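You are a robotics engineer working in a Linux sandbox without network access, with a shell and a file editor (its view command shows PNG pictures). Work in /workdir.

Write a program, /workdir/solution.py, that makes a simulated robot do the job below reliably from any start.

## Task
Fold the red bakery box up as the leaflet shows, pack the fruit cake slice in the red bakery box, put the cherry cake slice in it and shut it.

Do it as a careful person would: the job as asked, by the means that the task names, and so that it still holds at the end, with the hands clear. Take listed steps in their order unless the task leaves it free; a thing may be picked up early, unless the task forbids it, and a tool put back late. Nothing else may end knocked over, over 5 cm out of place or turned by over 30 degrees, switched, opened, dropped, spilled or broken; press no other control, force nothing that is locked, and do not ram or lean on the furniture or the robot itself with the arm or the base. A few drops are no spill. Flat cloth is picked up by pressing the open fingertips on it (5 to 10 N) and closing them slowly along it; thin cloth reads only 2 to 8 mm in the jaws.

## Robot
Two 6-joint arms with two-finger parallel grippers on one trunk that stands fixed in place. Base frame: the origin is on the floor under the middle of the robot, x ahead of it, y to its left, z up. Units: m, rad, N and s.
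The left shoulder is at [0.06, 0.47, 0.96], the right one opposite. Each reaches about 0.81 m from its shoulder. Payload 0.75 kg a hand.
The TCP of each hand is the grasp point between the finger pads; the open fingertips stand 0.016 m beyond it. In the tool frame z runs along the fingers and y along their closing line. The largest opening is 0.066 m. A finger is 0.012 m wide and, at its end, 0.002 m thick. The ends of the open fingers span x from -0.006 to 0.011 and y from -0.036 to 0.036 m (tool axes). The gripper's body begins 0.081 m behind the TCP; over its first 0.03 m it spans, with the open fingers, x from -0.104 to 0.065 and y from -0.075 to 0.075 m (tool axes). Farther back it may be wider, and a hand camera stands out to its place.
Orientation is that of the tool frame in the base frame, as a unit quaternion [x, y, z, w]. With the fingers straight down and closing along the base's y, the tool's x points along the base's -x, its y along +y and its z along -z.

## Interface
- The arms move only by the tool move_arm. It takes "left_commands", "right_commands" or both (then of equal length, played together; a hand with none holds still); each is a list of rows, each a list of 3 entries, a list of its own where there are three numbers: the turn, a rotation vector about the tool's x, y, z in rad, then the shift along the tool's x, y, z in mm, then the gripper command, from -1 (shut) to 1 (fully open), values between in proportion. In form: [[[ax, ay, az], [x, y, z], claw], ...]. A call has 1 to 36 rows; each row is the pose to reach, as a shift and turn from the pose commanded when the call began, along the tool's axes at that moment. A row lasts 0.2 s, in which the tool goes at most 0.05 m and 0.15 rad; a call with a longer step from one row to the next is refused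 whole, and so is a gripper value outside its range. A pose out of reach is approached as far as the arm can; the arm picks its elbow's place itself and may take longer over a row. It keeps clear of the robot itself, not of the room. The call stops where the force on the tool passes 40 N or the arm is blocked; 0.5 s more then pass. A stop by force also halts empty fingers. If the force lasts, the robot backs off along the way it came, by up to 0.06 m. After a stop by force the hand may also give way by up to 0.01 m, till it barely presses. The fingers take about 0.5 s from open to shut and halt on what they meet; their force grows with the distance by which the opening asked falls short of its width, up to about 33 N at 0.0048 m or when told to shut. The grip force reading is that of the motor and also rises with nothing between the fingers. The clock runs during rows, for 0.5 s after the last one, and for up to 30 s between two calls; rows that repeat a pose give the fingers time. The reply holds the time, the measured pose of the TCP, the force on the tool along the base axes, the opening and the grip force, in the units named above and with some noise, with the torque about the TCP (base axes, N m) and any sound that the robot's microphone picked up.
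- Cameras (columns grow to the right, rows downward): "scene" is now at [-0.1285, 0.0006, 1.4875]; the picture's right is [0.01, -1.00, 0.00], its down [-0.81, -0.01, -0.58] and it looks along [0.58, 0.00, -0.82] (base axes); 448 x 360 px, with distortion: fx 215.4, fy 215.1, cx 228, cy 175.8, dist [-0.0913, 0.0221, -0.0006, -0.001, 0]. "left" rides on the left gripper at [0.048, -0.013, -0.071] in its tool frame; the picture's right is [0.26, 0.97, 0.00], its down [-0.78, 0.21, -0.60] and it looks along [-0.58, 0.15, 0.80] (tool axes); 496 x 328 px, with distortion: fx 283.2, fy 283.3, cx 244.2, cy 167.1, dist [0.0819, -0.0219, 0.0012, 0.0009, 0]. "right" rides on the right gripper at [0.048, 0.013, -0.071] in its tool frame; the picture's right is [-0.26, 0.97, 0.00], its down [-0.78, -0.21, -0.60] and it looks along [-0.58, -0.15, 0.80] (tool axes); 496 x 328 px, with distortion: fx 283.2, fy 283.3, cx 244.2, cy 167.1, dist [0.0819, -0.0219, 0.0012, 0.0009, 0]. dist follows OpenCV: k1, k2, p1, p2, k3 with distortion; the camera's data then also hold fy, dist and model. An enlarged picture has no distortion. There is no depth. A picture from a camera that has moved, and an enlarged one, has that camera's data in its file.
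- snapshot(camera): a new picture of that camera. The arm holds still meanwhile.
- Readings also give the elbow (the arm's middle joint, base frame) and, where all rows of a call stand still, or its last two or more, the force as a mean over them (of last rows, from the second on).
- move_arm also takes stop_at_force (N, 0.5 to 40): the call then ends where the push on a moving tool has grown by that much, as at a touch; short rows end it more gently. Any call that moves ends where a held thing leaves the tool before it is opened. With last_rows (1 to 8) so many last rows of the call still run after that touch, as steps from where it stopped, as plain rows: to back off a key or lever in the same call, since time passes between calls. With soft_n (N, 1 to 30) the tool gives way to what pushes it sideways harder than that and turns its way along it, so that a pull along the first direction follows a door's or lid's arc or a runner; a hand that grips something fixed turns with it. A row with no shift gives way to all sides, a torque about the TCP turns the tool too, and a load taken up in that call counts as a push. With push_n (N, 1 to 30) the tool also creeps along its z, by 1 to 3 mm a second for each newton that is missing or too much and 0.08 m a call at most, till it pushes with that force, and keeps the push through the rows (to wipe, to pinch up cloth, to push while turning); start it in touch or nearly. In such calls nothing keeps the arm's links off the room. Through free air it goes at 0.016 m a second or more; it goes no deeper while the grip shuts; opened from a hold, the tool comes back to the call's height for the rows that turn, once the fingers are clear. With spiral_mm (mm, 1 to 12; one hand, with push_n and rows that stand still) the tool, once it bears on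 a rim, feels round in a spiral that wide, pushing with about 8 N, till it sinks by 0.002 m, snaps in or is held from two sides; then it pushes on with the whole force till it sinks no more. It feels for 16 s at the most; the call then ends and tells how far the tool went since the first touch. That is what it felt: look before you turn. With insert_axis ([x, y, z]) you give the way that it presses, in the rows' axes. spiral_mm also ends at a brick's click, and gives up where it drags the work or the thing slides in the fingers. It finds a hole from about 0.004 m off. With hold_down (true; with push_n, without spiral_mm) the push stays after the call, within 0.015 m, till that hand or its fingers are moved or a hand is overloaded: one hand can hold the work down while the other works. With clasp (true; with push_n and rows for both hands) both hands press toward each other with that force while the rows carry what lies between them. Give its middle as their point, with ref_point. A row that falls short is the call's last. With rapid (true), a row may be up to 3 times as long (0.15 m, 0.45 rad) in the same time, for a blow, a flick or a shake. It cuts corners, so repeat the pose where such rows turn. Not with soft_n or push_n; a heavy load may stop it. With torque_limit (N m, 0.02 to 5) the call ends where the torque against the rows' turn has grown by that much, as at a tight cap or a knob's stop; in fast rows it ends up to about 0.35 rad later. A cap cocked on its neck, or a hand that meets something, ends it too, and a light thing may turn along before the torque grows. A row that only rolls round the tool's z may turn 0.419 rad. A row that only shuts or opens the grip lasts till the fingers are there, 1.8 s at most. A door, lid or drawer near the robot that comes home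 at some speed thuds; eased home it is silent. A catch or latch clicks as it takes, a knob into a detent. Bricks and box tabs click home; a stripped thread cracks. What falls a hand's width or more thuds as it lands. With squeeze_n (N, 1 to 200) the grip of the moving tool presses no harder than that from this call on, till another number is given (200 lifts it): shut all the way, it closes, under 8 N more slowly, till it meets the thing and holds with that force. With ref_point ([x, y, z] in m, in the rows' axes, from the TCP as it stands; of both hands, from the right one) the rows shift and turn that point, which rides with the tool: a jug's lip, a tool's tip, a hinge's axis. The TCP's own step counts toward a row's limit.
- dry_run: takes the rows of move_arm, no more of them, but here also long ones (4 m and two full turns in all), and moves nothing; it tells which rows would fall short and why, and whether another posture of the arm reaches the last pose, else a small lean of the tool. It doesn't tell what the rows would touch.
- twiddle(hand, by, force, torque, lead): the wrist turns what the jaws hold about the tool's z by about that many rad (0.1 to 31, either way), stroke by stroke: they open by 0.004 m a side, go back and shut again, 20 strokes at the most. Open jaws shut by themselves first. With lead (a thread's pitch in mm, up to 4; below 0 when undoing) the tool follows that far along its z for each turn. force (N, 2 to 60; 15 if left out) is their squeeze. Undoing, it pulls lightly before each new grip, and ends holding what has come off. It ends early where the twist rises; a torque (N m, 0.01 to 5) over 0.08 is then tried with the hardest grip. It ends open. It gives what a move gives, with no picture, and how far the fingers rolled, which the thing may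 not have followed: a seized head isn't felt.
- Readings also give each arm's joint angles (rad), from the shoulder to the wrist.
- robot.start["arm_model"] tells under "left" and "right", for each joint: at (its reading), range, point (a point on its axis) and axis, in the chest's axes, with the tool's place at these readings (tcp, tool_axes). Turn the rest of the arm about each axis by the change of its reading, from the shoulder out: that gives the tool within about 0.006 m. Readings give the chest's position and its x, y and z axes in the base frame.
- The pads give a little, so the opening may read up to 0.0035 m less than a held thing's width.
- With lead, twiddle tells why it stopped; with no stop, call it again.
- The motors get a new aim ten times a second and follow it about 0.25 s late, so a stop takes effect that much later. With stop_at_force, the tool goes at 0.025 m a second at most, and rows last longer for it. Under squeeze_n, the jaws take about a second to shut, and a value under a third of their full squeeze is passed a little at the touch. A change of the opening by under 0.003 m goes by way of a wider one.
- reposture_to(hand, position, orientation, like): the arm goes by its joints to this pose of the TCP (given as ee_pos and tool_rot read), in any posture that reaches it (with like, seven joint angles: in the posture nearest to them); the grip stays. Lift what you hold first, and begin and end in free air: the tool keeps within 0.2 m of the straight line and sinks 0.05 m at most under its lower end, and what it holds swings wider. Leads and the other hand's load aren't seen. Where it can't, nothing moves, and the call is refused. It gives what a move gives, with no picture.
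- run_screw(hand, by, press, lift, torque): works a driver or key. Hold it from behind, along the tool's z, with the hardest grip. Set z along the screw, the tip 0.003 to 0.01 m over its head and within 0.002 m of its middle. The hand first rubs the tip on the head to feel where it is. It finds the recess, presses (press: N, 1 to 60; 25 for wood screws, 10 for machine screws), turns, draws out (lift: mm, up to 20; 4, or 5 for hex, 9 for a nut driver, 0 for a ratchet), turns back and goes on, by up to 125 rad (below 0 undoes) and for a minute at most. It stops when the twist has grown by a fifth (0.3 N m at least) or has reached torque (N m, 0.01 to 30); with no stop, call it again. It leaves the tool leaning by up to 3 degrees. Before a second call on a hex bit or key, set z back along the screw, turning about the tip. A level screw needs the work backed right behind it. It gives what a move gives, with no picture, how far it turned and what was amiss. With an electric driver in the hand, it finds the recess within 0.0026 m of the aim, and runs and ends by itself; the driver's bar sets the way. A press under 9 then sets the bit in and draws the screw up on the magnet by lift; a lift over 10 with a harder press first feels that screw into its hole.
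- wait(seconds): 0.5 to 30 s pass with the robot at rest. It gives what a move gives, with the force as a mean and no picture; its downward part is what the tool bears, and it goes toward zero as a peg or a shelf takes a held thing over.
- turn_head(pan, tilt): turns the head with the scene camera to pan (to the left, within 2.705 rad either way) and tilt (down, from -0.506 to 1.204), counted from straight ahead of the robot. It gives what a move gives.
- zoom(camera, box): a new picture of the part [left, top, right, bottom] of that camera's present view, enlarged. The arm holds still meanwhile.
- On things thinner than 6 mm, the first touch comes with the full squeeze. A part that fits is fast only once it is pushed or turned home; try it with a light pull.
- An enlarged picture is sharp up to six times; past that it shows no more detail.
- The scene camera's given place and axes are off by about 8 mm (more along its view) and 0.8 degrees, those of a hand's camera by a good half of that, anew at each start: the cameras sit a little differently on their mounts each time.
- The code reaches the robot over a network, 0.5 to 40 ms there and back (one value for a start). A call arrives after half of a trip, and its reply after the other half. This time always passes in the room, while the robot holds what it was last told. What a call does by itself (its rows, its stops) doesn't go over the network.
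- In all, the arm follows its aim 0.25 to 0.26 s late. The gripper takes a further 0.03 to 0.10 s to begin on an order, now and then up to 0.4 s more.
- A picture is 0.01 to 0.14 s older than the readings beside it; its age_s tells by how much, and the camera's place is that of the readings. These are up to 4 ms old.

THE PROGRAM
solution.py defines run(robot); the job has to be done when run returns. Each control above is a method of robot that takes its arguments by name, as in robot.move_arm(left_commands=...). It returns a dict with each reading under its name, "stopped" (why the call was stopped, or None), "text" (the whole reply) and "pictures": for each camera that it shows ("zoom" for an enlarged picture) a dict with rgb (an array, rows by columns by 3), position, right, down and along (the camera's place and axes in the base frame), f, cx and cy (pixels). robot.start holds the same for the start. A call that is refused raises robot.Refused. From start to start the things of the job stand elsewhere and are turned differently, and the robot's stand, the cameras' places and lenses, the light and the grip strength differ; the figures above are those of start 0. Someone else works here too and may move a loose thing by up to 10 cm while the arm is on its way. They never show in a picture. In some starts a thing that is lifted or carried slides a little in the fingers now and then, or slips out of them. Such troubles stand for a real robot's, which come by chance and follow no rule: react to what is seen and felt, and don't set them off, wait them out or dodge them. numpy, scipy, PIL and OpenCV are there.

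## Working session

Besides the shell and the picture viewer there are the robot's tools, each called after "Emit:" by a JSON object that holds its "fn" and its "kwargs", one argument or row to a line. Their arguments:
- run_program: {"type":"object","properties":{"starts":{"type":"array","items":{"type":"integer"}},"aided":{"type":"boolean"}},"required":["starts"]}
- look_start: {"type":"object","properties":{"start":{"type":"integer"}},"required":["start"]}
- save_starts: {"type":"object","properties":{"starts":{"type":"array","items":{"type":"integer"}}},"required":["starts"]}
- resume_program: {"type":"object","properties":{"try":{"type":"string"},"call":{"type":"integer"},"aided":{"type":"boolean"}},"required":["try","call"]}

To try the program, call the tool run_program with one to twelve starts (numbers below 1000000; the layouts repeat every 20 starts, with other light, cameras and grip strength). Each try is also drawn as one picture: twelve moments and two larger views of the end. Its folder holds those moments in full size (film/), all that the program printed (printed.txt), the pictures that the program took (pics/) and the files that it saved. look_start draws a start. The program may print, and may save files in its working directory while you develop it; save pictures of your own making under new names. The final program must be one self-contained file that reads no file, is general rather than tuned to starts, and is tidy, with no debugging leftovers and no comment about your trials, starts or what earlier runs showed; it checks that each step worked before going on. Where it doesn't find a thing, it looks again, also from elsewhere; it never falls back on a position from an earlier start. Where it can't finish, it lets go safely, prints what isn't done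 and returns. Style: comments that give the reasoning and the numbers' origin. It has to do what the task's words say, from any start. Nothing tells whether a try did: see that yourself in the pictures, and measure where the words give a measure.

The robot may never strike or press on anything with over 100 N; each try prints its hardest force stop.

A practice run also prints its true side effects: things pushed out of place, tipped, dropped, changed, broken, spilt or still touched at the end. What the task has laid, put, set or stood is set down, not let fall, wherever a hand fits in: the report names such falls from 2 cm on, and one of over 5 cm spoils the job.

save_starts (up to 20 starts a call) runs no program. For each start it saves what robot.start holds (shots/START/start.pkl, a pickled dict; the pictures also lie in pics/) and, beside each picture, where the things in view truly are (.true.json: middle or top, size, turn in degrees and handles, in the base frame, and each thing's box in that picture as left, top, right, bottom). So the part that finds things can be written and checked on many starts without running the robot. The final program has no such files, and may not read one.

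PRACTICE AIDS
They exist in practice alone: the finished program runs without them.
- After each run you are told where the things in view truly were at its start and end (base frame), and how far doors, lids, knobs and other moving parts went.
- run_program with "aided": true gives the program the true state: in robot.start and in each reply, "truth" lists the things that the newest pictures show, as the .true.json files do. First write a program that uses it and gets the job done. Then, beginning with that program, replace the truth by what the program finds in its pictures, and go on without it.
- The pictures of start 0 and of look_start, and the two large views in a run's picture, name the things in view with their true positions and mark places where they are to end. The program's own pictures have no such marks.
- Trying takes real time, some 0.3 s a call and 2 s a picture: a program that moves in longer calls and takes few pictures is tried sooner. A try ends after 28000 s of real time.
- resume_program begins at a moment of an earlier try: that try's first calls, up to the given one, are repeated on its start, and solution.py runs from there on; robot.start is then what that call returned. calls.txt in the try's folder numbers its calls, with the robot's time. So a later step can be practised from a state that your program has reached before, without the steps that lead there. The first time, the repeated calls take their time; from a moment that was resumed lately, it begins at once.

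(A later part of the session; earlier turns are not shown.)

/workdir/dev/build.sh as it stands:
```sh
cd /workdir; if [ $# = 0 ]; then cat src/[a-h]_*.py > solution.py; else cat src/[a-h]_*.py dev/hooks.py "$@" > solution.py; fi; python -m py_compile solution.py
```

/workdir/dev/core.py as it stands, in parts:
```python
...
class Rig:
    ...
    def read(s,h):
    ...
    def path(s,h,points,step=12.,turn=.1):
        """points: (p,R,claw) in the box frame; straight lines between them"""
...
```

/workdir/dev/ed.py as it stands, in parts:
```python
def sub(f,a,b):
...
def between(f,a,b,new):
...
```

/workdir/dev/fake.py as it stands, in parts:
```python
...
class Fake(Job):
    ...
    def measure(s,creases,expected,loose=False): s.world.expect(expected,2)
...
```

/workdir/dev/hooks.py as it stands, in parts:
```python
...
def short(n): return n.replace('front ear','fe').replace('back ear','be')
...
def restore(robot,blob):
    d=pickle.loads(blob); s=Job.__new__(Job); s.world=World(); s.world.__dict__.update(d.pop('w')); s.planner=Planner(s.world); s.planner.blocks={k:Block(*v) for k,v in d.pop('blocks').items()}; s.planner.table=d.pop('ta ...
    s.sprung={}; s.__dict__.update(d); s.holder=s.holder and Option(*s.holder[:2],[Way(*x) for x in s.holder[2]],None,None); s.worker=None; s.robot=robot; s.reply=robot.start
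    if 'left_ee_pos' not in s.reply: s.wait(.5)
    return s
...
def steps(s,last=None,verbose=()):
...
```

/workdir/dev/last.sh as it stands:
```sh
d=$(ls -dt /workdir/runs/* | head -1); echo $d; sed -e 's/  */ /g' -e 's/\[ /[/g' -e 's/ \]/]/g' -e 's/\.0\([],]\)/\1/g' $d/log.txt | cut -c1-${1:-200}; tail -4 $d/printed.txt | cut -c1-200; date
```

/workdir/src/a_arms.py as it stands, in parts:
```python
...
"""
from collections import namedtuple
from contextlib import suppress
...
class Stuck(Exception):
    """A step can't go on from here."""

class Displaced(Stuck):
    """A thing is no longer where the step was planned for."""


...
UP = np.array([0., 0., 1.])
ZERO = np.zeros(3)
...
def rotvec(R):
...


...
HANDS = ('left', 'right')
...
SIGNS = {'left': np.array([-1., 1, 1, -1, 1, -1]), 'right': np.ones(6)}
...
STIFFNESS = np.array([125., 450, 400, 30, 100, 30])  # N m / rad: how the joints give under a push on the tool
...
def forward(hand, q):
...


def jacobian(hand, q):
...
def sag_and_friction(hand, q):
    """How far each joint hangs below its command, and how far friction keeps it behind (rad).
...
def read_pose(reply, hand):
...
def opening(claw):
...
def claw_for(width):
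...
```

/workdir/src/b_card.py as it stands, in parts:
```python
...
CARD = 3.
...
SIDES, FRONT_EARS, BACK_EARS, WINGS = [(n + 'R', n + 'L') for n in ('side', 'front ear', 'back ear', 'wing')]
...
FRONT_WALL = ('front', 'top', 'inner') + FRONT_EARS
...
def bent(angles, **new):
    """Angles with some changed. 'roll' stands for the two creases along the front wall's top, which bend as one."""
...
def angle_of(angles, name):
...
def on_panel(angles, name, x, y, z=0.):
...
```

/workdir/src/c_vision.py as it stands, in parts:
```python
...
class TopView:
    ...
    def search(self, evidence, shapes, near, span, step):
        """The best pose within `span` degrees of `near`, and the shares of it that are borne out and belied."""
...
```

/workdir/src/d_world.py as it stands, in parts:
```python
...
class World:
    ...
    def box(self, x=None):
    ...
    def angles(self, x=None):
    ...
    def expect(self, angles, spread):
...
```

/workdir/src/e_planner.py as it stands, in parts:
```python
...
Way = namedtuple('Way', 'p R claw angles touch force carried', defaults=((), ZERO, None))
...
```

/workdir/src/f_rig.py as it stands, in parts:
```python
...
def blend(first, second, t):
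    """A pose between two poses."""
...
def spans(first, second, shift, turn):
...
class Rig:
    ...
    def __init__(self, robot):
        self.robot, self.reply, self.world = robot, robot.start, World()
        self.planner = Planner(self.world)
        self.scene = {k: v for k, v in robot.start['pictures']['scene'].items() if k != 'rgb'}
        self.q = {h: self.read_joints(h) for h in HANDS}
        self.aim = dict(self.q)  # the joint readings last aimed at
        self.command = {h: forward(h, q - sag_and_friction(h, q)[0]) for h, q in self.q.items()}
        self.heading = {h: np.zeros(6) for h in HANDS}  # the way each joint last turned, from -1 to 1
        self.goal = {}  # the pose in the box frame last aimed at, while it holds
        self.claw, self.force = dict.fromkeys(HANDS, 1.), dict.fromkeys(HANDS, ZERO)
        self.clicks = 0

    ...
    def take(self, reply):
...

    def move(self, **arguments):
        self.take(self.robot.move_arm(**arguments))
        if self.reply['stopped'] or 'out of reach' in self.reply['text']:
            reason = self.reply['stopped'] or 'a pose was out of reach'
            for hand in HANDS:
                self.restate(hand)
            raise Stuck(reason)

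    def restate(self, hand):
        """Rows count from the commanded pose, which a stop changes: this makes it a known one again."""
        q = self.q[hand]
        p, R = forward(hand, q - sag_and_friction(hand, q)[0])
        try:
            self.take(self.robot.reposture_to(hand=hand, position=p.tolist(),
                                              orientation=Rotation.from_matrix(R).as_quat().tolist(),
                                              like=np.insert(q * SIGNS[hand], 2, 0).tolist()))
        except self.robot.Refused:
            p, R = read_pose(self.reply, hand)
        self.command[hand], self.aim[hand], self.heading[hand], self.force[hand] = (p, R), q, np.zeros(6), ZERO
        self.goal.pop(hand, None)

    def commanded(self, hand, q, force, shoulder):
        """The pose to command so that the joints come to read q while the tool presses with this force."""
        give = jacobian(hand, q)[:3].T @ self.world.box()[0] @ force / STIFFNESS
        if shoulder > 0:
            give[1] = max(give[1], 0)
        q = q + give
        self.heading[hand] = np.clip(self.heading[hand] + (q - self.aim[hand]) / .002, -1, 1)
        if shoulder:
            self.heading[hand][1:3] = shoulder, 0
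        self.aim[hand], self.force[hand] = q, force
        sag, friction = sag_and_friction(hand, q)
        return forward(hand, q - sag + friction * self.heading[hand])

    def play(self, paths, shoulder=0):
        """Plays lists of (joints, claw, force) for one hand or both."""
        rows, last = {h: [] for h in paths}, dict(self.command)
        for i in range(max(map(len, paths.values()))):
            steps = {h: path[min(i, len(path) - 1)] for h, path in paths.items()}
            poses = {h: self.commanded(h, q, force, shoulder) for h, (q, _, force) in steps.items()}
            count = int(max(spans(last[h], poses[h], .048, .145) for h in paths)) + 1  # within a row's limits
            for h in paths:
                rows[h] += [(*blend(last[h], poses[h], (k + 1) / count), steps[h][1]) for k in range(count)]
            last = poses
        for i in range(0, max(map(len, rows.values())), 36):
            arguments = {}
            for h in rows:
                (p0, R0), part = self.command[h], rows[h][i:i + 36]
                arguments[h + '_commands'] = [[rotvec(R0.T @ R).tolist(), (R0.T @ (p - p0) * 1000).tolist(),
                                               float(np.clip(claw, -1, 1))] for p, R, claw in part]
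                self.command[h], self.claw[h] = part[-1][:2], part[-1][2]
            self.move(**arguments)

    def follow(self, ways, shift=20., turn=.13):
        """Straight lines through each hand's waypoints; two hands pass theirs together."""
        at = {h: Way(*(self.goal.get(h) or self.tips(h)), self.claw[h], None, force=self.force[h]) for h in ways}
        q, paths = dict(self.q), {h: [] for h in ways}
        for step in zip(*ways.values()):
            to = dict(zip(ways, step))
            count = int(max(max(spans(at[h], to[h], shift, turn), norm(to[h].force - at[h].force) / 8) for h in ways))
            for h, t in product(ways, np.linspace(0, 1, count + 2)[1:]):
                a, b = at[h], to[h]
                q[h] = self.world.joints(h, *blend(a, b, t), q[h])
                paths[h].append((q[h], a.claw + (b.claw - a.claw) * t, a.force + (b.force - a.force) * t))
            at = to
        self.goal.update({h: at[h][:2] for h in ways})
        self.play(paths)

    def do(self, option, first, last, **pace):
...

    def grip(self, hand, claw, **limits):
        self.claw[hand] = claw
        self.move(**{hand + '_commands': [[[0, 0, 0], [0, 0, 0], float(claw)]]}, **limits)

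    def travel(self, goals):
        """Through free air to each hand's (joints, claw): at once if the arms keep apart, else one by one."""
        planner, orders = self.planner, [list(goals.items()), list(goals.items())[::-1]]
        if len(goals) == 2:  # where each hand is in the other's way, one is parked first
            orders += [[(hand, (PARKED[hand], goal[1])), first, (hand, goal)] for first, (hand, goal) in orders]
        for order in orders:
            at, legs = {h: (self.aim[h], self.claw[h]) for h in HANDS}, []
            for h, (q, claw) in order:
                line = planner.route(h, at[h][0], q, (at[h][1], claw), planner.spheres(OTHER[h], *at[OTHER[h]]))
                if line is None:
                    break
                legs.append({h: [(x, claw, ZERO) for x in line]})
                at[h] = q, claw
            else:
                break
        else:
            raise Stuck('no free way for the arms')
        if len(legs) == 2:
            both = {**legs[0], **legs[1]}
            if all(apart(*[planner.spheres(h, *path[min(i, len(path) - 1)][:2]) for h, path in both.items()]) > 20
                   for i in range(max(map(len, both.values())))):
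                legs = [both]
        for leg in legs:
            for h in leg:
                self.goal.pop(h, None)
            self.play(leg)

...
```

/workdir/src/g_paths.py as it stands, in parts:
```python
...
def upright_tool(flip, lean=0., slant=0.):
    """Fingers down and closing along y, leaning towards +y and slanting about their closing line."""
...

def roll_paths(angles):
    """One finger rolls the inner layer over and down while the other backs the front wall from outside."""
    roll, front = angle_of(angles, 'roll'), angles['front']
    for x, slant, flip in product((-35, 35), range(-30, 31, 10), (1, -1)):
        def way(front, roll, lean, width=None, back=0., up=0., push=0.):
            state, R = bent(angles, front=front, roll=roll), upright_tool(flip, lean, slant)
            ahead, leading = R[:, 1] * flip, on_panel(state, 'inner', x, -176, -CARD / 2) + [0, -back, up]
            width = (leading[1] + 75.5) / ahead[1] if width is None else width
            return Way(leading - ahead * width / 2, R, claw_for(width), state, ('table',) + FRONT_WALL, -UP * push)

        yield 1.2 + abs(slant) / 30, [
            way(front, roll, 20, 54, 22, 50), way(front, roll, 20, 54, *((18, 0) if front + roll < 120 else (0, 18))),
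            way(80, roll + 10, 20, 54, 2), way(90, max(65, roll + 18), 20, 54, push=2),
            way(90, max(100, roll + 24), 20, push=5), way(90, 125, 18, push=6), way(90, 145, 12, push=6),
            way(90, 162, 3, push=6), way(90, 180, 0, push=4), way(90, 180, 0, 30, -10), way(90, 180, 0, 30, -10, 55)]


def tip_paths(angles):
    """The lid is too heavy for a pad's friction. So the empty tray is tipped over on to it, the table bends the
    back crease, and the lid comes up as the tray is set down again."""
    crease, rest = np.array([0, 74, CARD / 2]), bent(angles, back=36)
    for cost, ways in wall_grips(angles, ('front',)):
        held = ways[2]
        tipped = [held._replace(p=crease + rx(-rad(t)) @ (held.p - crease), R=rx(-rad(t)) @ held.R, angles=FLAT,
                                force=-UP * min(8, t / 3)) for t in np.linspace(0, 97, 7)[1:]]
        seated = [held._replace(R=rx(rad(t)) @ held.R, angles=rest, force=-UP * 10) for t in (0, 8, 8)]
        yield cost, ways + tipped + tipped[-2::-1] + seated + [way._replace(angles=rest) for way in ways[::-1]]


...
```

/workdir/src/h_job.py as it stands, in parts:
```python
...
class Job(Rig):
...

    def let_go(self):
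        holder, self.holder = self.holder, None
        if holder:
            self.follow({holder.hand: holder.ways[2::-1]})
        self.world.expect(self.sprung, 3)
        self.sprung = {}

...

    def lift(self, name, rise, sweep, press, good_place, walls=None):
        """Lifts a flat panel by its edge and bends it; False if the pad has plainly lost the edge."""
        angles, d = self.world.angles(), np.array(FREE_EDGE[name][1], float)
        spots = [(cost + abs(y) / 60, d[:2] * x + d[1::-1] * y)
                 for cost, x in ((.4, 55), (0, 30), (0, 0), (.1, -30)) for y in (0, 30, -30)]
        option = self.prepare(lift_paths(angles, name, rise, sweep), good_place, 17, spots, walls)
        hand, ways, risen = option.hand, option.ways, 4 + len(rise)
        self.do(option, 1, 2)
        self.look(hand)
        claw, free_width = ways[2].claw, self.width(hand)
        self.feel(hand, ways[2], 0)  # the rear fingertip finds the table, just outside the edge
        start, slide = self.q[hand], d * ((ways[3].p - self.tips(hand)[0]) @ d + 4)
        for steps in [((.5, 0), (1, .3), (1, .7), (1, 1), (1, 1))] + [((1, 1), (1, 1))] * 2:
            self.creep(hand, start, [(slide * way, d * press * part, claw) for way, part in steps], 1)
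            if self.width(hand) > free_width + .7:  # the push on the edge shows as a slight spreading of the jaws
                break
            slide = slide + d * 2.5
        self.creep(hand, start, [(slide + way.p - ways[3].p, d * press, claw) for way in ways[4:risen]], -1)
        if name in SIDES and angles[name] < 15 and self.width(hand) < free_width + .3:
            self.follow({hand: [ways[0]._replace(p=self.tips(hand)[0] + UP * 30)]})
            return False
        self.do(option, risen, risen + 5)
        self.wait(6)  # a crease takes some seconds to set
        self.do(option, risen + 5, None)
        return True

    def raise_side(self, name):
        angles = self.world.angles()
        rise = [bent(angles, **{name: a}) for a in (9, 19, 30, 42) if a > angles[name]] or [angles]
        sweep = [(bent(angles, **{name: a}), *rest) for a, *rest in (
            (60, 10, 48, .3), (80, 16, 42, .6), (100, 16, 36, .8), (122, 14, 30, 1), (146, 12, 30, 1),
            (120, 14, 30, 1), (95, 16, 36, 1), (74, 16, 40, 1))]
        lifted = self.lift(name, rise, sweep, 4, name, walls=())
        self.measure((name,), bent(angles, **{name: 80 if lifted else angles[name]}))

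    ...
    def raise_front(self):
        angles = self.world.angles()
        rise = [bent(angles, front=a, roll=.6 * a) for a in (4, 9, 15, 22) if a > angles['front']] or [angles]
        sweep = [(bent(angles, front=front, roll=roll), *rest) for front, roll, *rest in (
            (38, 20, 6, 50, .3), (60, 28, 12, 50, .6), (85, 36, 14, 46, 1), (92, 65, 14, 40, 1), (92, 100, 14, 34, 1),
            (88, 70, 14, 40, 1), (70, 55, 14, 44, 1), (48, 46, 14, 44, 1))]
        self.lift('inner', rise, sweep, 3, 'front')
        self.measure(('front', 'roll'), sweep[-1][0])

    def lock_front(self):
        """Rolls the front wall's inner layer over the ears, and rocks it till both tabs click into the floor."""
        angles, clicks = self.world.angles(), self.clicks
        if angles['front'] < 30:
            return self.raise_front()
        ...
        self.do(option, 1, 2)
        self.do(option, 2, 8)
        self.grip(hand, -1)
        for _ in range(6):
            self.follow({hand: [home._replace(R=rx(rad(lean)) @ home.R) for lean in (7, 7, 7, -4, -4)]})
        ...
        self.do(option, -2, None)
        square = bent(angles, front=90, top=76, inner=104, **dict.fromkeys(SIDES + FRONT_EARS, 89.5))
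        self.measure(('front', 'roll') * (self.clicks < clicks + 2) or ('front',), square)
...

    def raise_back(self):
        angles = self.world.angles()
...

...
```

```bash
cd /workdir; cat > /tmp/p.py <<'E'
exec(open('/workdir/dev/ed.py').read())
sub('a','''class Displaced(Stuck):''','''class Slipped(Stuck):
    """A call has ended early because the card or a slice left the jaws."""


class Displaced(Stuck):''')
sub('a','from collections import namedtuple','import re\nfrom collections import namedtuple')
between('f','    def move(self, **arguments):','    def commanded(','''    def move(self, **arguments):
        self.take(self.robot.move_arm(**arguments))
        if self.reply['stopped'] or 'out of reach' in self.reply['text']:
            reason = self.reply['stopped'] or 'a pose was out of reach'
            for hand in HANDS:
                self.restate(hand)
            if 'left the tool' in reason:
                raise Slipped(reason)
            raise Stuck(reason)

    def restate(self, hand):
        """Rows count from the commanded pose, which a stop changes: this makes it a known one again."""
        q = self.q[hand]
        p, R = forward(hand, q - sag_and_friction(hand, q)[0])
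        try:
            self.take(self.robot.reposture_to(hand=hand, position=p.tolist(),
                                              orientation=Rotation.from_matrix(R).as_quat().tolist(),
                                              like=np.insert(q * SIGNS[hand], 2, 0).tolist()))
        except self.robot.Refused:
            p, R = read_pose(self.reply, hand)
        self.command[hand] = p, R

    def stand_still(self):
        """Forgets the aims that a stop has cut short."""
        self.aim, self.goal = dict(self.q), {}
        self.heading, self.force = {h: np.zeros(6) for h in HANDS}, dict.fromkeys(HANDS, ZERO)

''')
between('f','    def play(self, paths, shoulder=0):','    def follow(','''    def send(self, poses, **limits):
        """Sends lists of commanded (place, turn, claw), of equal length for both hands, within a row's limits."""
        rows, last = {h: [] for h in poses}, dict(self.command)
        for step in zip(*poses.values()):
            to = dict(zip(poses, step))
            count = int(max(spans(last[h], to[h], .048, .145) for h in poses)) + 1
            for h in poses:
                rows[h] += [(*blend(last[h], to[h], (k + 1) / count), to[h][2]) for k in range(count)]
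            last = to
        for i in range(0, max(map(len, rows.values())), 36):
            arguments = {}
            for h in rows:
                (p0, R0), part = self.command[h], rows[h][i:i + 36]
                arguments[h + '_commands'] = [[rotvec(R0.T @ R).tolist(), (R0.T @ (p - p0) * 1000).tolist(),
                                               float(np.clip(claw, -1, 1))] for p, R, claw in part]
                self.command[h], self.claw[h] = part[-1][:2], part[-1][2]
            meant = {h: (*self.command[h], self.claw[h]) for h in HANDS}
            try:
                self.move(**arguments, **limits)
            except Stuck as trouble:
                if self.laden or not isinstance(trouble, Slipped):
                    self.stand_still()
                    raise
                # Card that is being folded comes and goes between the pads, so the motion carries on.
                row = re.search(r'row (\\d+)', str(trouble))
                rest = {h: path[i + int(row[1]) if row else i:] or path[-1:] for h, path in rows.items()}
                return self.send({h: rest.get(h, [meant[h]] * max(map(len, rest.values()))) for h in HANDS}, **limits)

    def play(self, paths, shoulder=0):
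        """Plays lists of (joints, claw, force) for one hand or both."""
        count = max(map(len, paths.values()))
        self.send({h: [(*self.commanded(h, q, force, shoulder), claw) for q, claw, force in
                       path + path[-1:] * (count - len(path))] for h, path in paths.items()})

''')
between('f','    def grip(self, hand','    def travel(','''    def grip(self, hand, claw, **limits):
        self.send({hand: [(*self.command[hand], claw)]}, **limits)

''')
sub('f','''        self.aim = dict(self.q)  # the joint readings last aimed at
''','''        self.aim = dict(self.q)  # the joint readings last aimed at
        self.laden = False  # whether a slice is in the jaws
''')
between('g','def roll_paths(angles):','def tip_paths','''def roll_paths(angles):
    """One finger rolls the inner layer over and down. The other one backs the front wall from outside, but only
    at the end: a pad that bears on the wall sticks there, and keeps the hand from sinking."""
    roll, front = angle_of(angles, 'roll'), angles['front']
    for x, slant, flip in product((-35, 35), range(-30, 31, 10), (1, -1)):
        def way(front, roll, lean, width=None, back=0., up=0., push=0., gap=0.):
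            state, R = bent(angles, front=front, roll=roll), upright_tool(flip, lean, slant)
            ahead, leading = R[:, 1] * flip, on_panel(state, 'inner', x, -175, -CARD / 2) + [0, -back, up]
            width = (leading[1] + 75.5 + gap) / ahead[1] if width is None else width
            return Way(leading - ahead * width / 2, R, claw_for(width), state, ('table',) + FRONT_WALL, -UP * push)

        yield 1.2 + abs(slant) / 30, [
            way(front, roll, 20, 54, 22, 50), way(front, roll, 20, 54, *((18, 0) if front + roll < 120 else (0, 18))),
            way(80, roll + 10, 20, 54, 2), way(90, max(65, roll + 18), 20, 54, push=2),
            way(90, max(100, roll + 24), 20, push=5, gap=9), way(90, 125, 17, push=6, gap=11),
            way(90, 145, 10, push=5, gap=10), way(90, 162, 3, push=4, gap=2), way(90, 180, 0, push=3),
            way(90, 180, 0, 30, -10), way(90, 180, 0, 30, -10, 55)]


''')
sub('h','''        self.do(option, 2, 8)
        self.grip(hand, -1)
        for _ in range(6):''','''        self.world.expect(bent({}, front=52, roll=100), 6)  # how it springs back if the tabs don't take
        self.do(option, 2, 8)
        self.grip(hand, -1)
        for _ in range(6):''')
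between('h','''        square = bent(angles, front=90, top=76''','    def raise_back','''        square = dict(front=90, top=76, inner=104, **dict.fromkeys(SIDES + FRONT_EARS, 89.5))
        if self.clicks < clicks + 2:
            self.measure(('front',), self.world.angles())
        if self.clicks >= clicks + 2 or self.world.angles()['front'] > 80:
            self.let_go()
            self.world.expect(square, .7)
            self.done = self.done - {'lock lost'} | {'lock'}
            self.measure(('front',), self.world.angles())

''')
# lift
sub('h','def lift(self, name, rise, sweep, press, good_place, walls=None):','def lift(self, name, rise, sweep, good_place, walls=None):')
sub('h','''        hand, ways, risen = option.hand, option.ways, 4 + len(rise)
''','''        hand, ways, risen = option.hand, option.ways, 4 + len(rise)
        # The crease resists most at about 12 degrees, where a pad that is pressed on with under 8 N loses the edge.
        press = min(11 + 2 * len(self.planner.failed), 15) if angles[name] < 8 else 3
        self.brace(-d * 4)
''')
sub('h','''        if name in SIDES and angles[name] < 15 and''','''        self.brace(ZERO)
        if name in SIDES and angles[name] < 15 and''')
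sub('h',"self.lift(name, rise, sweep, 4, name, walls=())","self.lift(name, rise, sweep, name, walls=())")
sub('h',"self.lift('inner', rise, sweep, 3, 'front')","self.lift('inner', rise, sweep, 'front')")
sub('h','''    def let_go(self):''','''    def brace(self, force):
        """The holding hand leans against a push that is to come."""
        hand = self.holder.hand
        self.play({hand: [(self.aim[hand] - self.give(hand), self.claw[hand], self.force[hand] * UP + force)]})

    def let_go(self):''')
E
python /tmp/p.py; grep -n "def commanded" -A16 src/f_rig.py
```

```text
83:    def commanded(self, hand, q, force, shoulder):
84-        """The pose to command so that the joints come to read q while the tool presses with this force."""
85-        give = jacobian(hand, q)[:3].T @ self.world.box()[0] @ force / STIFFNESS
86-        if shoulder > 0:
87-            give[1] = max(give[1], 0)
88-        q = q + give
89-        self.heading[hand] = np.clip(self.heading[hand] + (q - self.aim[hand]) / .002, -1, 1)
90-        if shoulder:
91-            self.heading[hand][1:3] = shoulder, 0
92-        self.aim[hand], self.force[hand] = q, force
93-        sag, friction = sag_and_friction(hand, q)
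94-        return forward(hand, q - sag + friction * self.heading[hand])
95-
96-    def send(self, poses, **limits):
97-        """Sends lists of commanded (place, turn, claw), of equal length for both hands, within a row's limits."""
98-        rows, last = {h: [] for h in poses}, dict(self.command)
99-        for step in zip(*poses.values()):
```

```bash
cd /workdir; cat > /tmp/p.py <<'E'
exec(open('/workdir/dev/ed.py').read())
sub('f','''    def commanded(self, hand, q, force, shoulder):
        """The pose to command so that the joints come to read q while the tool presses with this force."""
        give = jacobian(hand, q)[:3].T @ self.world.box()[0] @ force / STIFFNESS
''','''    def give(self, hand, q, force):
        """How far the joints give while the tool presses with this force."""
        return jacobian(hand, q)[:3].T @ self.world.box()[0] @ force / STIFFNESS

    def commanded(self, hand, q, force, shoulder):
        """The pose to command so that the joints come to read q while the tool presses with this force."""
        give = self.give(hand, q, force)
''')
sub('h','''        self.play({hand: [(self.aim[hand] - self.give(hand), self.claw[hand], self.force[hand] * UP + force)]})
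''','''        q = self.aim[hand] - self.give(hand, self.aim[hand], self.force[hand])
        self.play({hand: [(q, self.claw[hand], self.force[hand] * UP + force)]})
''')
sub('dev/hooks.py',"s.sprung={}; s.__dict__","s.sprung={}; s.laden=False; s.__dict__")
E
python /tmp/p.py; cat > dev/e1.py <<'E'
LIMIT=2500
def test(s): steps(s,verbose=('locking','flap','shutting','packing'))
E
sh dev/build.sh dev/resume.py dev/e1.py
```

```text
(no output)
```

Emit:
{"fn": "resume_program", "kwargs": {
  "try": "runs/070_start4",
  "call": 408,
  "aided": true
}}

```text
start 4: the program ran to its end; ended at 734 s after 123 calls; force stops 5, the hardest at 40 N; side effects: none; picture: runs/075_start4/film.png
truly, at the start (base frame, m): red bakery box middle [0.422, -0.005, 0.741], turned -5.0 degrees; fruit cake slice middle [0.386, -0.314, 0.76], turned -114.0 degrees; red bakery box inside top [0.422, -0.003, 0.743], turned -5.0 degrees; cherry cake slice middle [0.466, -0.356, 0.76], turned -121.0 degrees; serving board middle [0.426, -0.335, 0.745], turned -117.0 degrees; red bakery box left back ear middle [0.329, 0.103, 0.741], turned to 0.0 degrees (shut 90.0, open 0.0); red bakery box left side middle [0.32, 0.004, 0.741], turned to -0.0 degrees (shut 90.0, open 0.0); red bakery box inner wall middle [0.408, -0.161, 0.741], turned to 0.0 degrees (shut 90.0, open 0.0); red bakery box back wall middle [0.431, 0.094, 0.741], turned to -0.0 degrees (shut 90.0, open 0.0); red bakery box wall top middle [0.411, -0.133, 0.741], turned to -0.0 degrees (shut 90.0, open 0.0); red bakery box left lid wing middle [0.349, 0.2, 0.741], turned to 0.0 degrees (shut 90.0, open 0.0); red bakery box left front ear middle [0.312, -0.096, 0.741], turned to -0.0 degrees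 (shut 90.0, open 0.0); red bakery box front wall middle [0.413, -0.104, 0.741], turned to -0.0 degrees (shut 90.0, open 0.0); red bakery box lid middle [0.439, 0.189, 0.741], turned to 0.0 degrees (shut 90.0, open 0.0); red bakery box right front ear middle [0.515, -0.114, 0.741], turned to -0.0 degrees (shut 90.0, open 0.0); red bakery box right back ear middle [0.533, 0.085, 0.741], turned to 0.0 degrees (shut 90.0, open 0.0)
truly, at the end (base frame, m): red bakery box middle [0.388, 0.114, 0.741], turned 1.0 degrees; fruit cake slice middle [0.386, -0.314, 0.76], turned -114.0 degrees; red bakery box inside top [0.388, 0.116, 0.743], turned 1.0 degrees; cherry cake slice middle [0.466, -0.356, 0.76], turned -121.0 degrees; red bakery box lid flap middle [0.38, 0.398, 0.742], turned to -0.0 degrees (shut 90.0, open 0.0); serving board middle [0.426, -0.335, 0.745], turned -117.0 degrees; red bakery box lid middle [0.383, 0.308, 0.742], turned to 0.0 degrees (shut 90.0, open 0.0); red bakery box left lid wing middle [0.291, 0.309, 0.742], turned to 0.1 degrees (shut 90.0, open 0.0); red bakery box right lid wing middle [0.474, 0.314, 0.742], turned to 0.1 degrees (shut 90.0, open 0.0); red bakery box left back ear middle [0.304, 0.211, 0.767], turned to -0.4 degrees (shut 90.0, open 0.0); red bakery box right back ear middle [0.467, 0.215, 0.766], turned to -1.0 degrees (shut 90.0, open 0.0); red bakery box back wall middle [0.385, 0.214, 0.741], turned to 0.0 degrees (shut 90.0, open 0.0); red bakery box left side middle [0.307, 0.112, 0.767], turned to 80.2 degrees (shut 90.0, open 0.0); red bakery box right side middle [0.469, 0.116, 0.767], turned to 79.1 degrees (shut 90.0, open 0.0)
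truly, parts that move: red bakery box left back ear turns from 90 (shut) to 0 (open) degrees: 0 at the start, -0.5 to 0 on the way, -0.4 at the end; red bakery box left side turns from 90 (shut) to 0 (open) degrees: -0 at the start, -0 to 92.1 on the way, 80.2 at the end; red bakery box inner wall turns from 90 (shut) to 0 (open) degrees: 0 at the start, 0 to 122.4 on the way, 55.3 at the end; red bakery box back wall turns from 90 (shut) to 0 (open) degrees: -0 at the start, -1.1 to 0.4 on the way, 0 at the end; red bakery box wall top turns from 90 (shut) to 0 (open) degrees: -0 at the start, -0 to 63.8 on the way, 38.6 at the end; red bakery box left lid wing turns from 90 (shut) to 0 (open) degrees: 0 at the start, 0 to 0.1 on the way, 0.1 at the end; red bakery box left front ear turns from 90 (shut) to 0 (open) degrees: -0 at the start, -0 to 131.1 on the way, 80.5 at the end; red bakery box front wall turns from 90 (shut) to 0 (open) degrees: -0 at the start, -0 to 90.9 on the way, 53.9 at the end
locking the front wall: stopped in row 1 (right hand): the force on the tool passed its li
locking the front wall: stopped in row 7 (right hand): the force on the tool passed its li
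locking the front wall: stopped in row 1 (right hand): the force on the tool passed its li
locking the front wall: stopped in row 1 (right hand): the force on the tool passed its li
locking the front wall: stopped in row 7 (right hand): the force on the tool passed its li
```

```bash
cd /workdir; sh dev/last.sh 160 | head -120
```

```text
/workdir/runs/075_start4
#408 plan r1.9/g21/az63t22[-35,-81,82] l0.3/g28/az0t0[76,12,27] 0s
#409 to[7 68 73] sideR=79 sideL=79 feR=81 feL=80 front=53 top=28 inner=12 <r 387 95 z1 4 t0> <f 386 -314 z20 -114 t0> <c 466 -356 z20 -121 t0> l[6 67 68] F[-2 1
#414 to[76 12 27] l[74 12 22] F[4 -4 5] w35.7
#415 grip sideR=89 feR=86 <r 383 95 z1 3 t0> l[74 12 21] F[7 -6 9] w1.9
#416 to[76 12 27] l[74 12 21] F[15 -14 12] w1.9
#418 to[-35 -149 82] r[-35 -150 78] F[3 3 5] w53.9
#419 to[-35 -65 13] sideL=82 feR=90 feL=90 front=90 top=20 inner=104 r[-32 -56 38] F[-11 -20 23] w34.9
!! 420 stopped in row 1 (right hand): the force on the tool passed its limit at 40 N (the readings are from after the
>> locking the front wall: stopped in row 1 (right hand): the force on the tool passed its limit at 40 N (the readings are from after the stop); the commanded p
#423 to[80 17 72] sideL=88 top=56 inner=122 <r 385 105 z8 2 t5> l[79 16 72] F[-2 3 -8] w23.8
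#424 to[-41 -66 86] sideR=79 sideL=80 feR=81 feL=81 front=54 top=29 inner=68 <r 378 104 z1 1 t0> r[-41 -66 86] F[10 18 -4] w23.8
#427 t632 measured sideR 79(79) top 50(29) inner 50(68) [376. 105. 1.] 
#428 t632 measured sideL 80(80) top 50(29) inner 50(68) [376. 105. 1.] 
#429 t632 measured feR 82(81) top 50(29) inner 51(68) [376. 105. 1.] 
#430 t632 measured feL 78(81) top 50(29) inner 51(68) [376. 105. 2.] 
#431 t632 measured front 51(54) top 50(29) inner 50(68) [376. 105. 1.] 
#432 plan r1.9/g20/az63t22[-35,-63,42] l0.3/g33/az0t0[76,12,27] 0s
#437 to[76 12 27] l[75 13 27] F[-1 2 4] w35.7
#438 grip sideR=88 feR=86 <r 375 104 z1 0 t0> l[75 12 27] F[3 -2 9] w1.8
#439 to[76 12 27] l[74 11 27] F[10 -11 14] w1.8
#441 to[-35 -94 79] r[-37 -95 76] F[-7 -13 2] w54.0
!! 442 stopped in row 7 (right hand): the force on the tool passed its limit at 40 N (the readings are from after the
>> locking the front wall: stopped in row 7 (right hand): the force on the tool passed its limit at 40 N (the readings are from after the stop); the commanded p
#445 to[79 15 77] sideL=84 feR=92 feL=94 front=91 top=45 inner=60 <r 377 108 z1 0 t0> l[80 16 76] F[-2 3 -9] w23.8
#446 to[-43 -62 113] sideR=79 sideL=80 feR=81 feL=80 front=54 top=30 inner=66 <r 377 117 z1 -1 t0> r[-44 -62 113] F[9 16 -5] w25.1
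#449 t654 measured sideR 79(79) top 50(30) inner 49(66) [375. 118. -0.] 
#450 t654 measured sideL 79(80) top 50(30) inner 49(66) [375. 118. -0.] 
#451 t654 measured feR 82(81) top 50(30) inner 49(66) [375. 118. -0.] 
#452 t654 measured feL 78(80) top 50(30) inner 49(66) [375. 118. -0.] 
#453 t654 measured front 51(54) top 49(30) inner 49(66) [375. 118. -0.] 
#454 plan r2.0/g21/az63t22[-35,-63,43] l0.3/g33/az0t0[76,12,27] 0s
#459 to[76 12 27] l[77 12 27] F[4 -2 5] w35.8
#460 grip sideR=88 feR=86 l[76 12 26] F[2 -2 10] w2.0
#461 to[76 12 27] l[76 12 25] F[5 -4 11] w1.9
#463 to[-35 -94 80] r[-36 -95 78] F[-8 -14 3] w53.5
#464 to[-35 -65 13] sideL=92 feR=93 feL=131 front=91 top=61 inner=40 <r 378 122 z1 -2 t0> r[-33 -45 59] F[-9 -18 27] w23.8
!! 465 stopped in row 1 (right hand): the force on the tool passed its limit at 40 N (the readings are from after the
>> locking the front wall: stopped in row 1 (right hand): the force on the tool passed its limit at 40 N (the readings are from after the stop); the commanded p
#468 to[79 15 76] sideR=83 sideL=89 feR=89 feL=120 front=87 top=40 inner=66 l[79 16 76] F[-2 2 -8] w23.6
#469 to[-42 -55 106] sideR=79 sideL=80 feR=81 feL=80 front=54 top=31 <r 378 125 z1 -3 t0> r[-43 -54 106] F[11 24 -2] w0.1
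#472 t678 measured sideR 79(79) top 51(31) inner 51(68) [375. 125. -2.] 
#473 t678 measured sideL 79(80) top 51(31) inner 51(68) [375. 125. -2.] 
#474 t678 measured feR 82(81) top 51(31) inner 51(68) [375. 125. -2.] 
#475 t678 measured feL 78(80) top 51(31) inner 51(68) [375. 125. -2.] 
#476 t678 measured front 51(54) top 51(31) inner 51(68) [375. 125. -2.] 
#477 plan r2.2/g15/az43t28[-35,-63,40] l0.4/g24/az0t0[76,0,27] 0s
#482 to[76 0 27] l[75 1 28] F[5 -3 4] w36.1
#483 grip sideR=88 <r 374 125 z1 -3 t0> l[74 0 27] F[5 -5 10] w2.0
#484 to[76 0 27] l[74 0 27] F[-2 1 10] w2.0
#486 to[-35 -93 78] r[-35 -95 77] F[-6 -15 2] w54.2
#487 to[-35 -65 13] sideL=91 feL=129 front=90 top=64 inner=36 <r 379 133 z1 -5 t0> r[-31 -46 61] F[-9 -20 28] w23.7
!! 488 stopped in row 1 (right hand): the force on the tool passed its limit at 40 N (the readings are from after the
>> locking the front wall: stopped in row 1 (right hand): the force on the tool passed its limit at 40 N (the readings are from after the stop); the commanded p
#491 to[82 9 77] sideR=85 sideL=84 feL=91 top=44 inner=61 <r 381 137 z1 -6 t0> l[82 10 77] F[-2 3 -8] w23.9
#492 to[-50 -54 108] sideR=79 sideL=80 feL=80 front=54 top=34 inner=64 <r 382 141 z1 -6 t0> r[-49 -54 109] F[9 22 -4] w24.1
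#495 t700 measured sideR 79(79) top 51(34) inner 50(64) [379. 142. -6.] 
#496 t700 measured sideL 80(80) top 51(34) inner 49(64) [379. 142. -6.] 
#497 t700 measured feR 82(81) top 52(34) inner 49(64) [379. 142. -6.] 
#498 t700 measured feL 78(80) top 52(34) inner 48(64) [379. 142. -6.] 
#499 t700 measured front 51(54) top 51(34) inner 51(64) [379. 142. -6.] 
#504 to[-76 -12 27] l[-76 -13 27] F[3 -2 6] w36.2
#505 grip sideL=89 feL=86 l[-76 -12 27] F[2 -1 7] w1.8
#506 to[-68 -66 27] <r 385 101 z2 4 t0> l[-66 -64 27] F[-9 15 4] w1.7
#507 to[-68 -66 92] sideL=80 feL=80 l[-68 -66 91] F[-1 3 -10] w35.6
#509 moved l0.4/g28/az0t0[-76,-12,27] [380. 100. 4.] [383. 101. 4.] 
#500 plan r1.9/g20/az63t22[-35,-63,40] l0.3/g33/az0t0[76,12,27] 11s
#514 to[76 12 27] l[75 13 27] F[3 -4 6] w35.6
#515 grip sideR=88 feR=86 l[75 13 27] F[-1 1 8] w1.8
#516 to[76 12 27] l[74 13 26] F[-10 9 9] w1.7
#518 to[-35 -93 78] r[-36 -92 78] F[-9 -14 3] w54.1
!! 519 stopped in row 7 (right hand): the force on the tool passed its limit at 40 N (the readings are from after the
>> locking the front wall: stopped in row 7 (right hand): the force on the tool passed its limit at 40 N (the readings are from after the stop); the commanded p
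#522 to[83 20 77] sideR=84 sideL=85 feL=94 front=80 top=54 inner=52 <r 388 109 z2 2 t0> l[84 20 77] F[-2 3 -8] w23.7
#523 to[-42 -60 115] sideR=79 sideL=80 feR=81 feL=80 front=54 top=39 inner=55 <r 388 114 z1 1 t0> r[-42 -60 116] F[8 16 -4] w25.4
#526 t732 measured sideR 79(79) top 50(39) inner 48(55) [385. 115. 2.] 
#527 t732 measured sideL 80(80) top 50(39) inner 47(55) [385. 114. 2.] 
#528 t732 measured feR 84(81) top 51(39) inner 46(55) [385. 114. 2.] 
#529 t732 measured feL 79(80) top 51(39) inner 46(55) [385. 114. 2.] 
#530 t732 measured front 52(54) top 49(39) inner 48(55) [385. 114. 2.] 
STUCK stopped in row 7 (right hand): the force on the tool passed its limit at 40 N (the readings are from after the stop); the commanded pose is now the measur
END 168 732.1 {'move_arm': (54, 109), 'zoom': (37, 20), 'snapshot': (22, 14), 'reposture_to': (10, 13)} 
locking the front wall: stopped in row 7 (right hand): the force on the tool passed its li
locking the front wall: stopped in row 1 (right hand): the force on the tool passed its li
locking the front wall: stopped in row 1 (right hand): the force on the tool passed its li
locking the front wall: stopped in row 7 (right hand): the force on the tool passed its li
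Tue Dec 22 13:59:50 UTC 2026
```

```bash
cd /workdir; cat > /tmp/p.py <<'E'
exec(open('/workdir/dev/ed.py').read())
between('g','        yield 1.2 + abs(slant) / 30, [','def tip_paths','''        yield 1.2 + abs(slant) / 30, [
            way(front, roll, 20, 64, 22, 50), way(front, roll, 20, 64, *((18, 0) if front + roll < 120 else (0, 18))),
            way(80, roll + 8, 20, 64, 1), way(90, max(65, roll + 14), 20, 64, push=2),
            way(90, max(100, roll + 20), 20, 60, push=5), way(90, 125, 18, push=6, gap=7),
            way(90, 145, 12, push=6, gap=5), way(90, 162, 3, push=5, gap=1), way(90, 180, 0, push=4),
            way(90, 180, 0, 30, -10), way(90, 180, 0, 30, -10, 55)]


''')
sub('h','''        self.do(option, 2, 8)
        self.grip(hand, -1)
        for _ in range(6):''','''        self.do(option, 2, 5, shift=10)
        for way in option.ways[5:9]:
            for _ in range(3):  # jaws that squeeze stick to the card, so they sink and close by turns
                for claw in (max(way.claw, claw_for(self.width(hand) + 3)), way.claw):
                    self.follow({hand: [way._replace(claw=claw)]}, 8)
                if self.width(hand) < opening(way.claw) + 4:
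                    break
        self.grip(hand, -1)
        for _ in range(6):''')
sub('h','(122, 14, 30, 1), (146, 12, 30, 1),','(125, 14, 30, 1), (156, 12, 30, 1),')
sub('h','(95, 16, 36, 1), (74, 16, 40, 1))]','(98, 16, 36, 1), (80, 16, 40, 1))]')
sub('h','{name: 80 if lifted','{name: 86 if lifted')
sub('h',"self.world.expect(dict.fromkeys(SIDES + FRONT_EARS, 82), 5)","self.world.expect(dict.fromkeys(SIDES + FRONT_EARS, 84), 5)")
E
python /tmp/p.py; cat > dev/e1.py <<'E'
LIMIT=2500
def test(s): steps(s,last='locking',verbose=('locking',))
E
sh dev/build.sh dev/e1.py
```

```text
Traceback (most recent call last):
  File "/tmp/p.py", line 25, in <module>
    sub('h',"self.world.expect(dict.fromkeys(SIDES + FRONT_EARS, 82), 5)","self.world.expect(dict.fromkeys(SIDES + FRONT_EARS, 84), 5)")
    ~~~^^^^^^^^^^^^^^^^^^^^^^^^^^^^^^^^^^^^^^^^^^^^^^^^^^^^^^^^^^^^^^^^^^^^^^^^^^^^^^^^^^^^^^^^^^^^^^^^^^^^^^^^^^^^^^^^^^^^^^^^^^^^^^^^^
  File "<string>", line 3, in sub
AssertionError: ('/workdir/src/h_job.py', 'self.world.expect(dict.fromkeys(SIDES + FRONT_EARS, 82), 5)', 0)
```

Emit:
{"fn": "run_program", "kwargs": {
  "starts": [4],
  "aided": true
}}

```text
start 4: the program ran to its end; ended at 838 s after 554 calls; force stops 1, the hardest at 40 N; side effects: none; picture: runs/076_start4/film.png
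truly, at the start (base frame, m): red bakery box middle [0.422, -0.005, 0.741], turned -5.0 degrees; fruit cake slice middle [0.386, -0.314, 0.76], turned -114.0 degrees; red bakery box inside top [0.422, -0.003, 0.743], turned -5.0 degrees; cherry cake slice middle [0.466, -0.356, 0.76], turned -121.0 degrees; serving board middle [0.426, -0.335, 0.745], turned -117.0 degrees; red bakery box left back ear middle [0.329, 0.103, 0.741], turned to 0.0 degrees (shut 90.0, open 0.0); red bakery box left side middle [0.32, 0.004, 0.741], turned to -0.0 degrees (shut 90.0, open 0.0); red bakery box inner wall middle [0.408, -0.161, 0.741], turned to 0.0 degrees (shut 90.0, open 0.0); red bakery box back wall middle [0.431, 0.094, 0.741], turned to -0.0 degrees (shut 90.0, open 0.0); red bakery box wall top middle [0.411, -0.133, 0.741], turned to -0.0 degrees (shut 90.0, open 0.0); red bakery box left lid wing middle [0.349, 0.2, 0.741], turned to 0.0 degrees (shut 90.0, open 0.0); red bakery box left front ear middle [0.312, -0.096, 0.741], turned to -0.0 degrees (shut 90.0, open 0.0); red bakery box front wall middle [0.413, -0.104, 0.741], turned to -0.0 degrees (shut 90.0, open 0.0); red bakery box lid middle [0.439, 0.189, 0.741], turned to 0.0 degrees (shut 90.0, open 0.0); red bakery box right front ear middle [0.515, -0.114, 0.741], turned to -0.0 degrees (shut 90.0, open 0.0); red bakery box right back ear middle [0.533, 0.085, 0.741], turned to 0.0 degrees (shut 90.0, open 0.0)
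truly, at the end (base frame, m): red bakery box middle [0.389, 0.128, 0.741], turned 0.0 degrees; fruit cake slice middle [0.386, -0.314, 0.76], turned -114.0 degrees; red bakery box inside top [0.389, 0.13, 0.743], turned 0.0 degrees; cherry cake slice middle [0.466, -0.356, 0.76], turned -121.0 degrees; red bakery box right side middle [0.468, 0.128, 0.767], turned to 84.7 degrees (shut 90.0, open 0.0); red bakery box right front ear middle [0.439, 0.054, 0.77], turned to 83.2 degrees (shut 90.0, open 0.0); red bakery box right back ear middle [0.473, 0.227, 0.766], turned to -9.2 degrees (shut 90.0, open 0.0); red bakery box inner wall middle [0.389, 0.025, 0.811], turned to 53.9 degrees (shut 90.0, open 0.0); red bakery box wall top middle [0.389, 0.02, 0.784], turned to 0.1 degrees (shut 90.0, open 0.0); red bakery box front wall middle [0.389, 0.038, 0.762], turned to 52.0 degrees (shut 90.0, open 0.0); red bakery box back wall middle [0.389, 0.228, 0.741], turned to 0.0 degrees (shut 90.0, open 0.0); red bakery box left front ear middle [0.332, 0.052, 0.774], turned to 78.5 degrees (shut 90.0, open 0.0); red bakery box left side middle [0.305, 0.128, 0.766], turned to 72.6 degrees (shut 90.0, open 0.0); red bakery box left back ear middle [0.305, 0.227, 0.766], turned to -0.3 degrees (shut 90.0, open 0.0); red bakery box right lid wing middle [0.481, 0.325, 0.742], turned to 1.0 degrees (shut 90.0, open 0.0); red bakery box lid middle [0.39, 0.322, 0.741], turned to -0.0 degrees (shut 90.0, open 0.0)
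truly, parts that move: red bakery box left back ear turns from 90 (shut) to 0 (open) degrees: 0 at the start, -8.6 to 0.4 on the way, -0.3 at the end; red bakery box left side turns from 90 (shut) to 0 (open) degrees: -0 at the start, -0 to 138.8 on the way, 72.6 at the end; red bakery box inner wall turns from 90 (shut) to 0 (open) degrees: 0 at the start, -1.3 to 122.6 on the way, 53.9 at the end; red bakery box back wall turns from 90 (shut) to 0 (open) degrees: -0 at the start, -0.3 to 0.3 on the way, 0 at the end; red bakery box wall top turns from 90 (shut) to 0 (open) degrees: -0 at the start, -25 to 60.4 on the way, 0.1 at the end; red bakery box left lid wing turns from 90 (shut) to 0 (open) degrees: 0 at the start, 0 to 0.2 on the way, 0.2 at the end; red bakery box left front ear turns from 90 (shut) to 0 (open) degrees: -0 at the start, -8.6 to 135.6 on the way, 78.5 at the end; red bakery box front wall turns from 90 (shut) to 0 (open) degrees: -0 at the start, -0 to 92.1 on the way, 52 at the end
raising sideL: stopped in row 5 (left hand): the force on the tool passed its limit at 40 
raising sideR: the box has been moved
```

```bash
cd /workdir; sh dev/last.sh 150 | grep -v '^== ' | head -70
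```

```text
/workdir/runs/076_start4
#12 plan l1.0/g36/az0t8[-107,0,3] r1.7/g27/az120t36[30,-30,5] 1s
#32 t37 measured sideL 1(0) [429. -1. -7.] <r 431 -2 z1 -7 t0> <f 386 -314 z20 -114 t0> <c 466 -356 z20 -121 t0>
#32 plan l1.4/g44/az0t8[-107,0,3] r-0.7/g23/az120t36[30,-30,5] 0s
!! 39 stopped in row 5 (left hand): the force on the tool passed its limit at 40 N (the readings are from after the 
>> raising sideL: stopped in row 5 (left hand): the force on the tool passed its limit at 40 N (the readings are from after the stop); the commanded p
#46 t52 measured sideR 1(0) [432. -1. -7.] 
#47 t52 measured sideL 1(0) [432. -1. -7.] 
#48 t52 measured feR -1(0) [432. -1. -7.] 
#49 t52 measured feL 1(0) [432. -1. -7.] 
#50 t52 measured front 1(1) top -0(-0) inner -0(-0) [432. -1. -7.] 
#51 plan l1.4/g46/az0t8[-107,0,3] r1.7/g23/az120t36[30,-30,5] 1s
#68 t69 measured sideL 1(0) [445. 1. -10.] <r 447 -1 z1 -11 t0>
#68 plan l1.5/g52/az-45t11[-107,0,4] r-0.7/g23/az120t36[30,-30,5] 0s
#80 t78 measured sideL 3(1) [455. 1. -15.] <r 457 -1 z1 -16 t0>
#80 plan l1.6/g51/az0t8[-107,-18,3] r-0.7/g23/az120t36[30,-30,5] 0s
#96 t102 measured sideL 81(81) [468. -2. -18.] sideL=81 <r 469 -5 z1 -19 t0>
>> raising sideR: the box has been moved
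#103 t128 measured sideR 1(0) [482. 1. -17.] <r 482 -1 z1 -18 t0>
#104 t128 measured sideL 80(80) [482. 1. -17.] 
#105 t128 measured feR -1(0) [482. 1. -17.] 
#106 t128 measured feL -1(-0) [482. 1. -17.] 
#107 t128 measured front -0(0) top -0(-0) inner 0(-0) [482. 1. -17.] 
#117 moved l0.5/g33/az0t0[-76,0,27] [390. 140. 22.] [392. 138. 22.] <r 394 137 z2 21 t0>
#108 plan l1.3/g59/az180t8[107,0,3] r2.2/g11/az60t24[-30,-30,5] 28s
#139 t179 measured sideR -1(0) [389. 138. 22.] <r 391 136 z2 21 t0>
#139 plan l2.1/g51/az180t8[107,18,3] r1.6/g13/az60t24[-30,-30,5] 19s
#161 t222 measured sideR -1(0) [385. 139. 23.] <r 388 137 z1 23 t0>
#161 plan l1.6/g51/az180t8[107,-18,3] r2.1/g11/az60t24[-30,-30,5] 15s
#185 t271 measured sideR -1(0) [376. 136. 22.] <r 378 135 z2 21 t0>
#185 plan l1.6/g59/az180t8[107,0,3] r2.0/g12/az60t24[-30,-30,5] 18s
#209 t323 measured sideR 27(29) [362. 133. 21.] sideR=29 <r 364 131 z2 20 t0>
#209 plan l2.6/g29/az180t8[102,42,3] r1.0/g13/az60t24[-30,0,5] 17s
#235 t376 measured sideR 84(84) [365. 139. 22.] sideR=84 feR=-9 beR=-9 <r 367 138 z1 21 t0>
#244 moved l0.4/g33/az0t0[-76,-12,27] [380. 100. 4.] [380. 100. 4.] <r 381 99 z2 4 t0>
#235 plan r1.0/g25/az60t22[98,-106,33] l1.2/g17/az-90t20[76,25,27] 15s
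#259 t411 measured sideR 84(85) feR 79(80) [378. 100. 4.] feR=80
#259 plan r1.4/g24/az120t37[-97,-109,33] l0.6/g26/az0t0[-76,25,27] 2s
#274 t434 measured sideL 80(81) feL 78(79) [379. 99. 4.] feL=79
#274 plan r1.3/g33/az90t8[-18,-160,3] l0.9/g15/az-120t12[0,55,4] 1s
#295 t468 measured front 1(1) top -0(-1) inner -0(-1) [378. 100. 3.] 
#295 plan r1.5/g27/az90t8[-18,-160,3] l-0.8/g15/az-120t12[0,55,4] 0s
#311 t494 measured front 0(0) top -0(-0) inner -0(-0) [378. 103. 2.] <r 380 102 z1 2 t0>
#311 plan r1.6/g33/az90t8[-18,-160,3] l-0.8/g15/az-120t12[0,55,4] 0s
#325 t520 measured front -1(0) top 1(-0) inner 1(-0) [375. 110. 0.] <r 377 109 z1 0 t0>
#325 plan r1.8/g33/az45t11[-18,-160,4] l-0.8/g15/az-120t12[0,55,4] 0s
#339 t546 measured front -0(0) top 0(-0) inner 0(-0) [373. 112. -1.] 
#339 plan r1.9/g27/az90t8[-18,-160,3] l-0.8/g15/az-120t12[0,55,4] 0s
#356 t572 measured front -1(-0) top 1(-0) inner 1(1) [372. 114. -2.] <r 375 113 z1 -2 t0>
#356 plan r1.7/g32/az90t8[-42,-163,3] l-0.8/g15/az-120t12[0,55,4] 1s
#372 t599 measured front 48(51) top 28(22) inner 27(27) [370. 118. -4.] front=51 top=22 inner=27 <r 372 117 z1 -5 t0>
#372 plan r2.1/g20/az63t22[-35,-78,74] l0.8/g21/az-90t10[76,25,27] 0s
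#373 to[7 68 73] <r 373 124 z1 -5 t0> l[7 67 73] F[-3 0 -8] w0.0
#378 to[76 25 27] l[75 27 26] F[-9 9 5] w36.0
#379 grip sideR=89 feR=86 <r 370 123 z1 -5 t0> l[75 25 26] F[-8 7 6] w1.9
#380 to[76 25 27] l[76 25 25] F[13 -9 12] w1.8
#382 to[-35 -150 77] r[-37 -150 77] F[1 4 5] w66.1
#383 to[-35 -54 41] feR=91 feL=93 front=91 inner=72 r[-33 -53 48] F[-7 -18 12] w59.5
#384 to[-35 -57 24] top=19 inner=87 r[-33 -52 37] F[-6 -16 14] w64.4
#385 to[-35 -57 24] feL=89 top=22 inner=92 r[-33 -51 34] F[-3 -9 9] w53.8
#386 to[-35 -61 16] top=27 inner=99 r[-34 -54 26] F[-5 -12 10] w57.7
#387 to[-35 -61 16] sideL=84 inner=104 <r 370 118 z1 -3 t0> r[-34 -55 25] F[-8 -14 13] w39.1
#388 to[-35 -65 13] top=38 r[-35 -61 19] F[-7 -17 8] w42.5
#389 to[-35 -65 13] top=42 inner=112 r[-35 -62 18] F[-2 -7 10] w25.9
#390 to[-35 -71 10] sideL=87 top=49 r[-36 -67 13] F[-7 -17 5] w28.8
#391 to[-35 -71 10] top=56 inner=123 r[-37 -69 10] F[0 -1 5] w8.6
#392 grip r[-37 -70 9] F[-2 -2 6] w8.5
#393 to[-35 -71 10] top=60 inner=120 r[-38 -69 9] F[-11 -26 4] w8.5
#394 to[-35 -71 10] r[-39 -69 8] F[-11 -26 4] w8.5
#395 to[-35 -71 10] r[-39 -68 8] F[11 30 -7] w8.1
```

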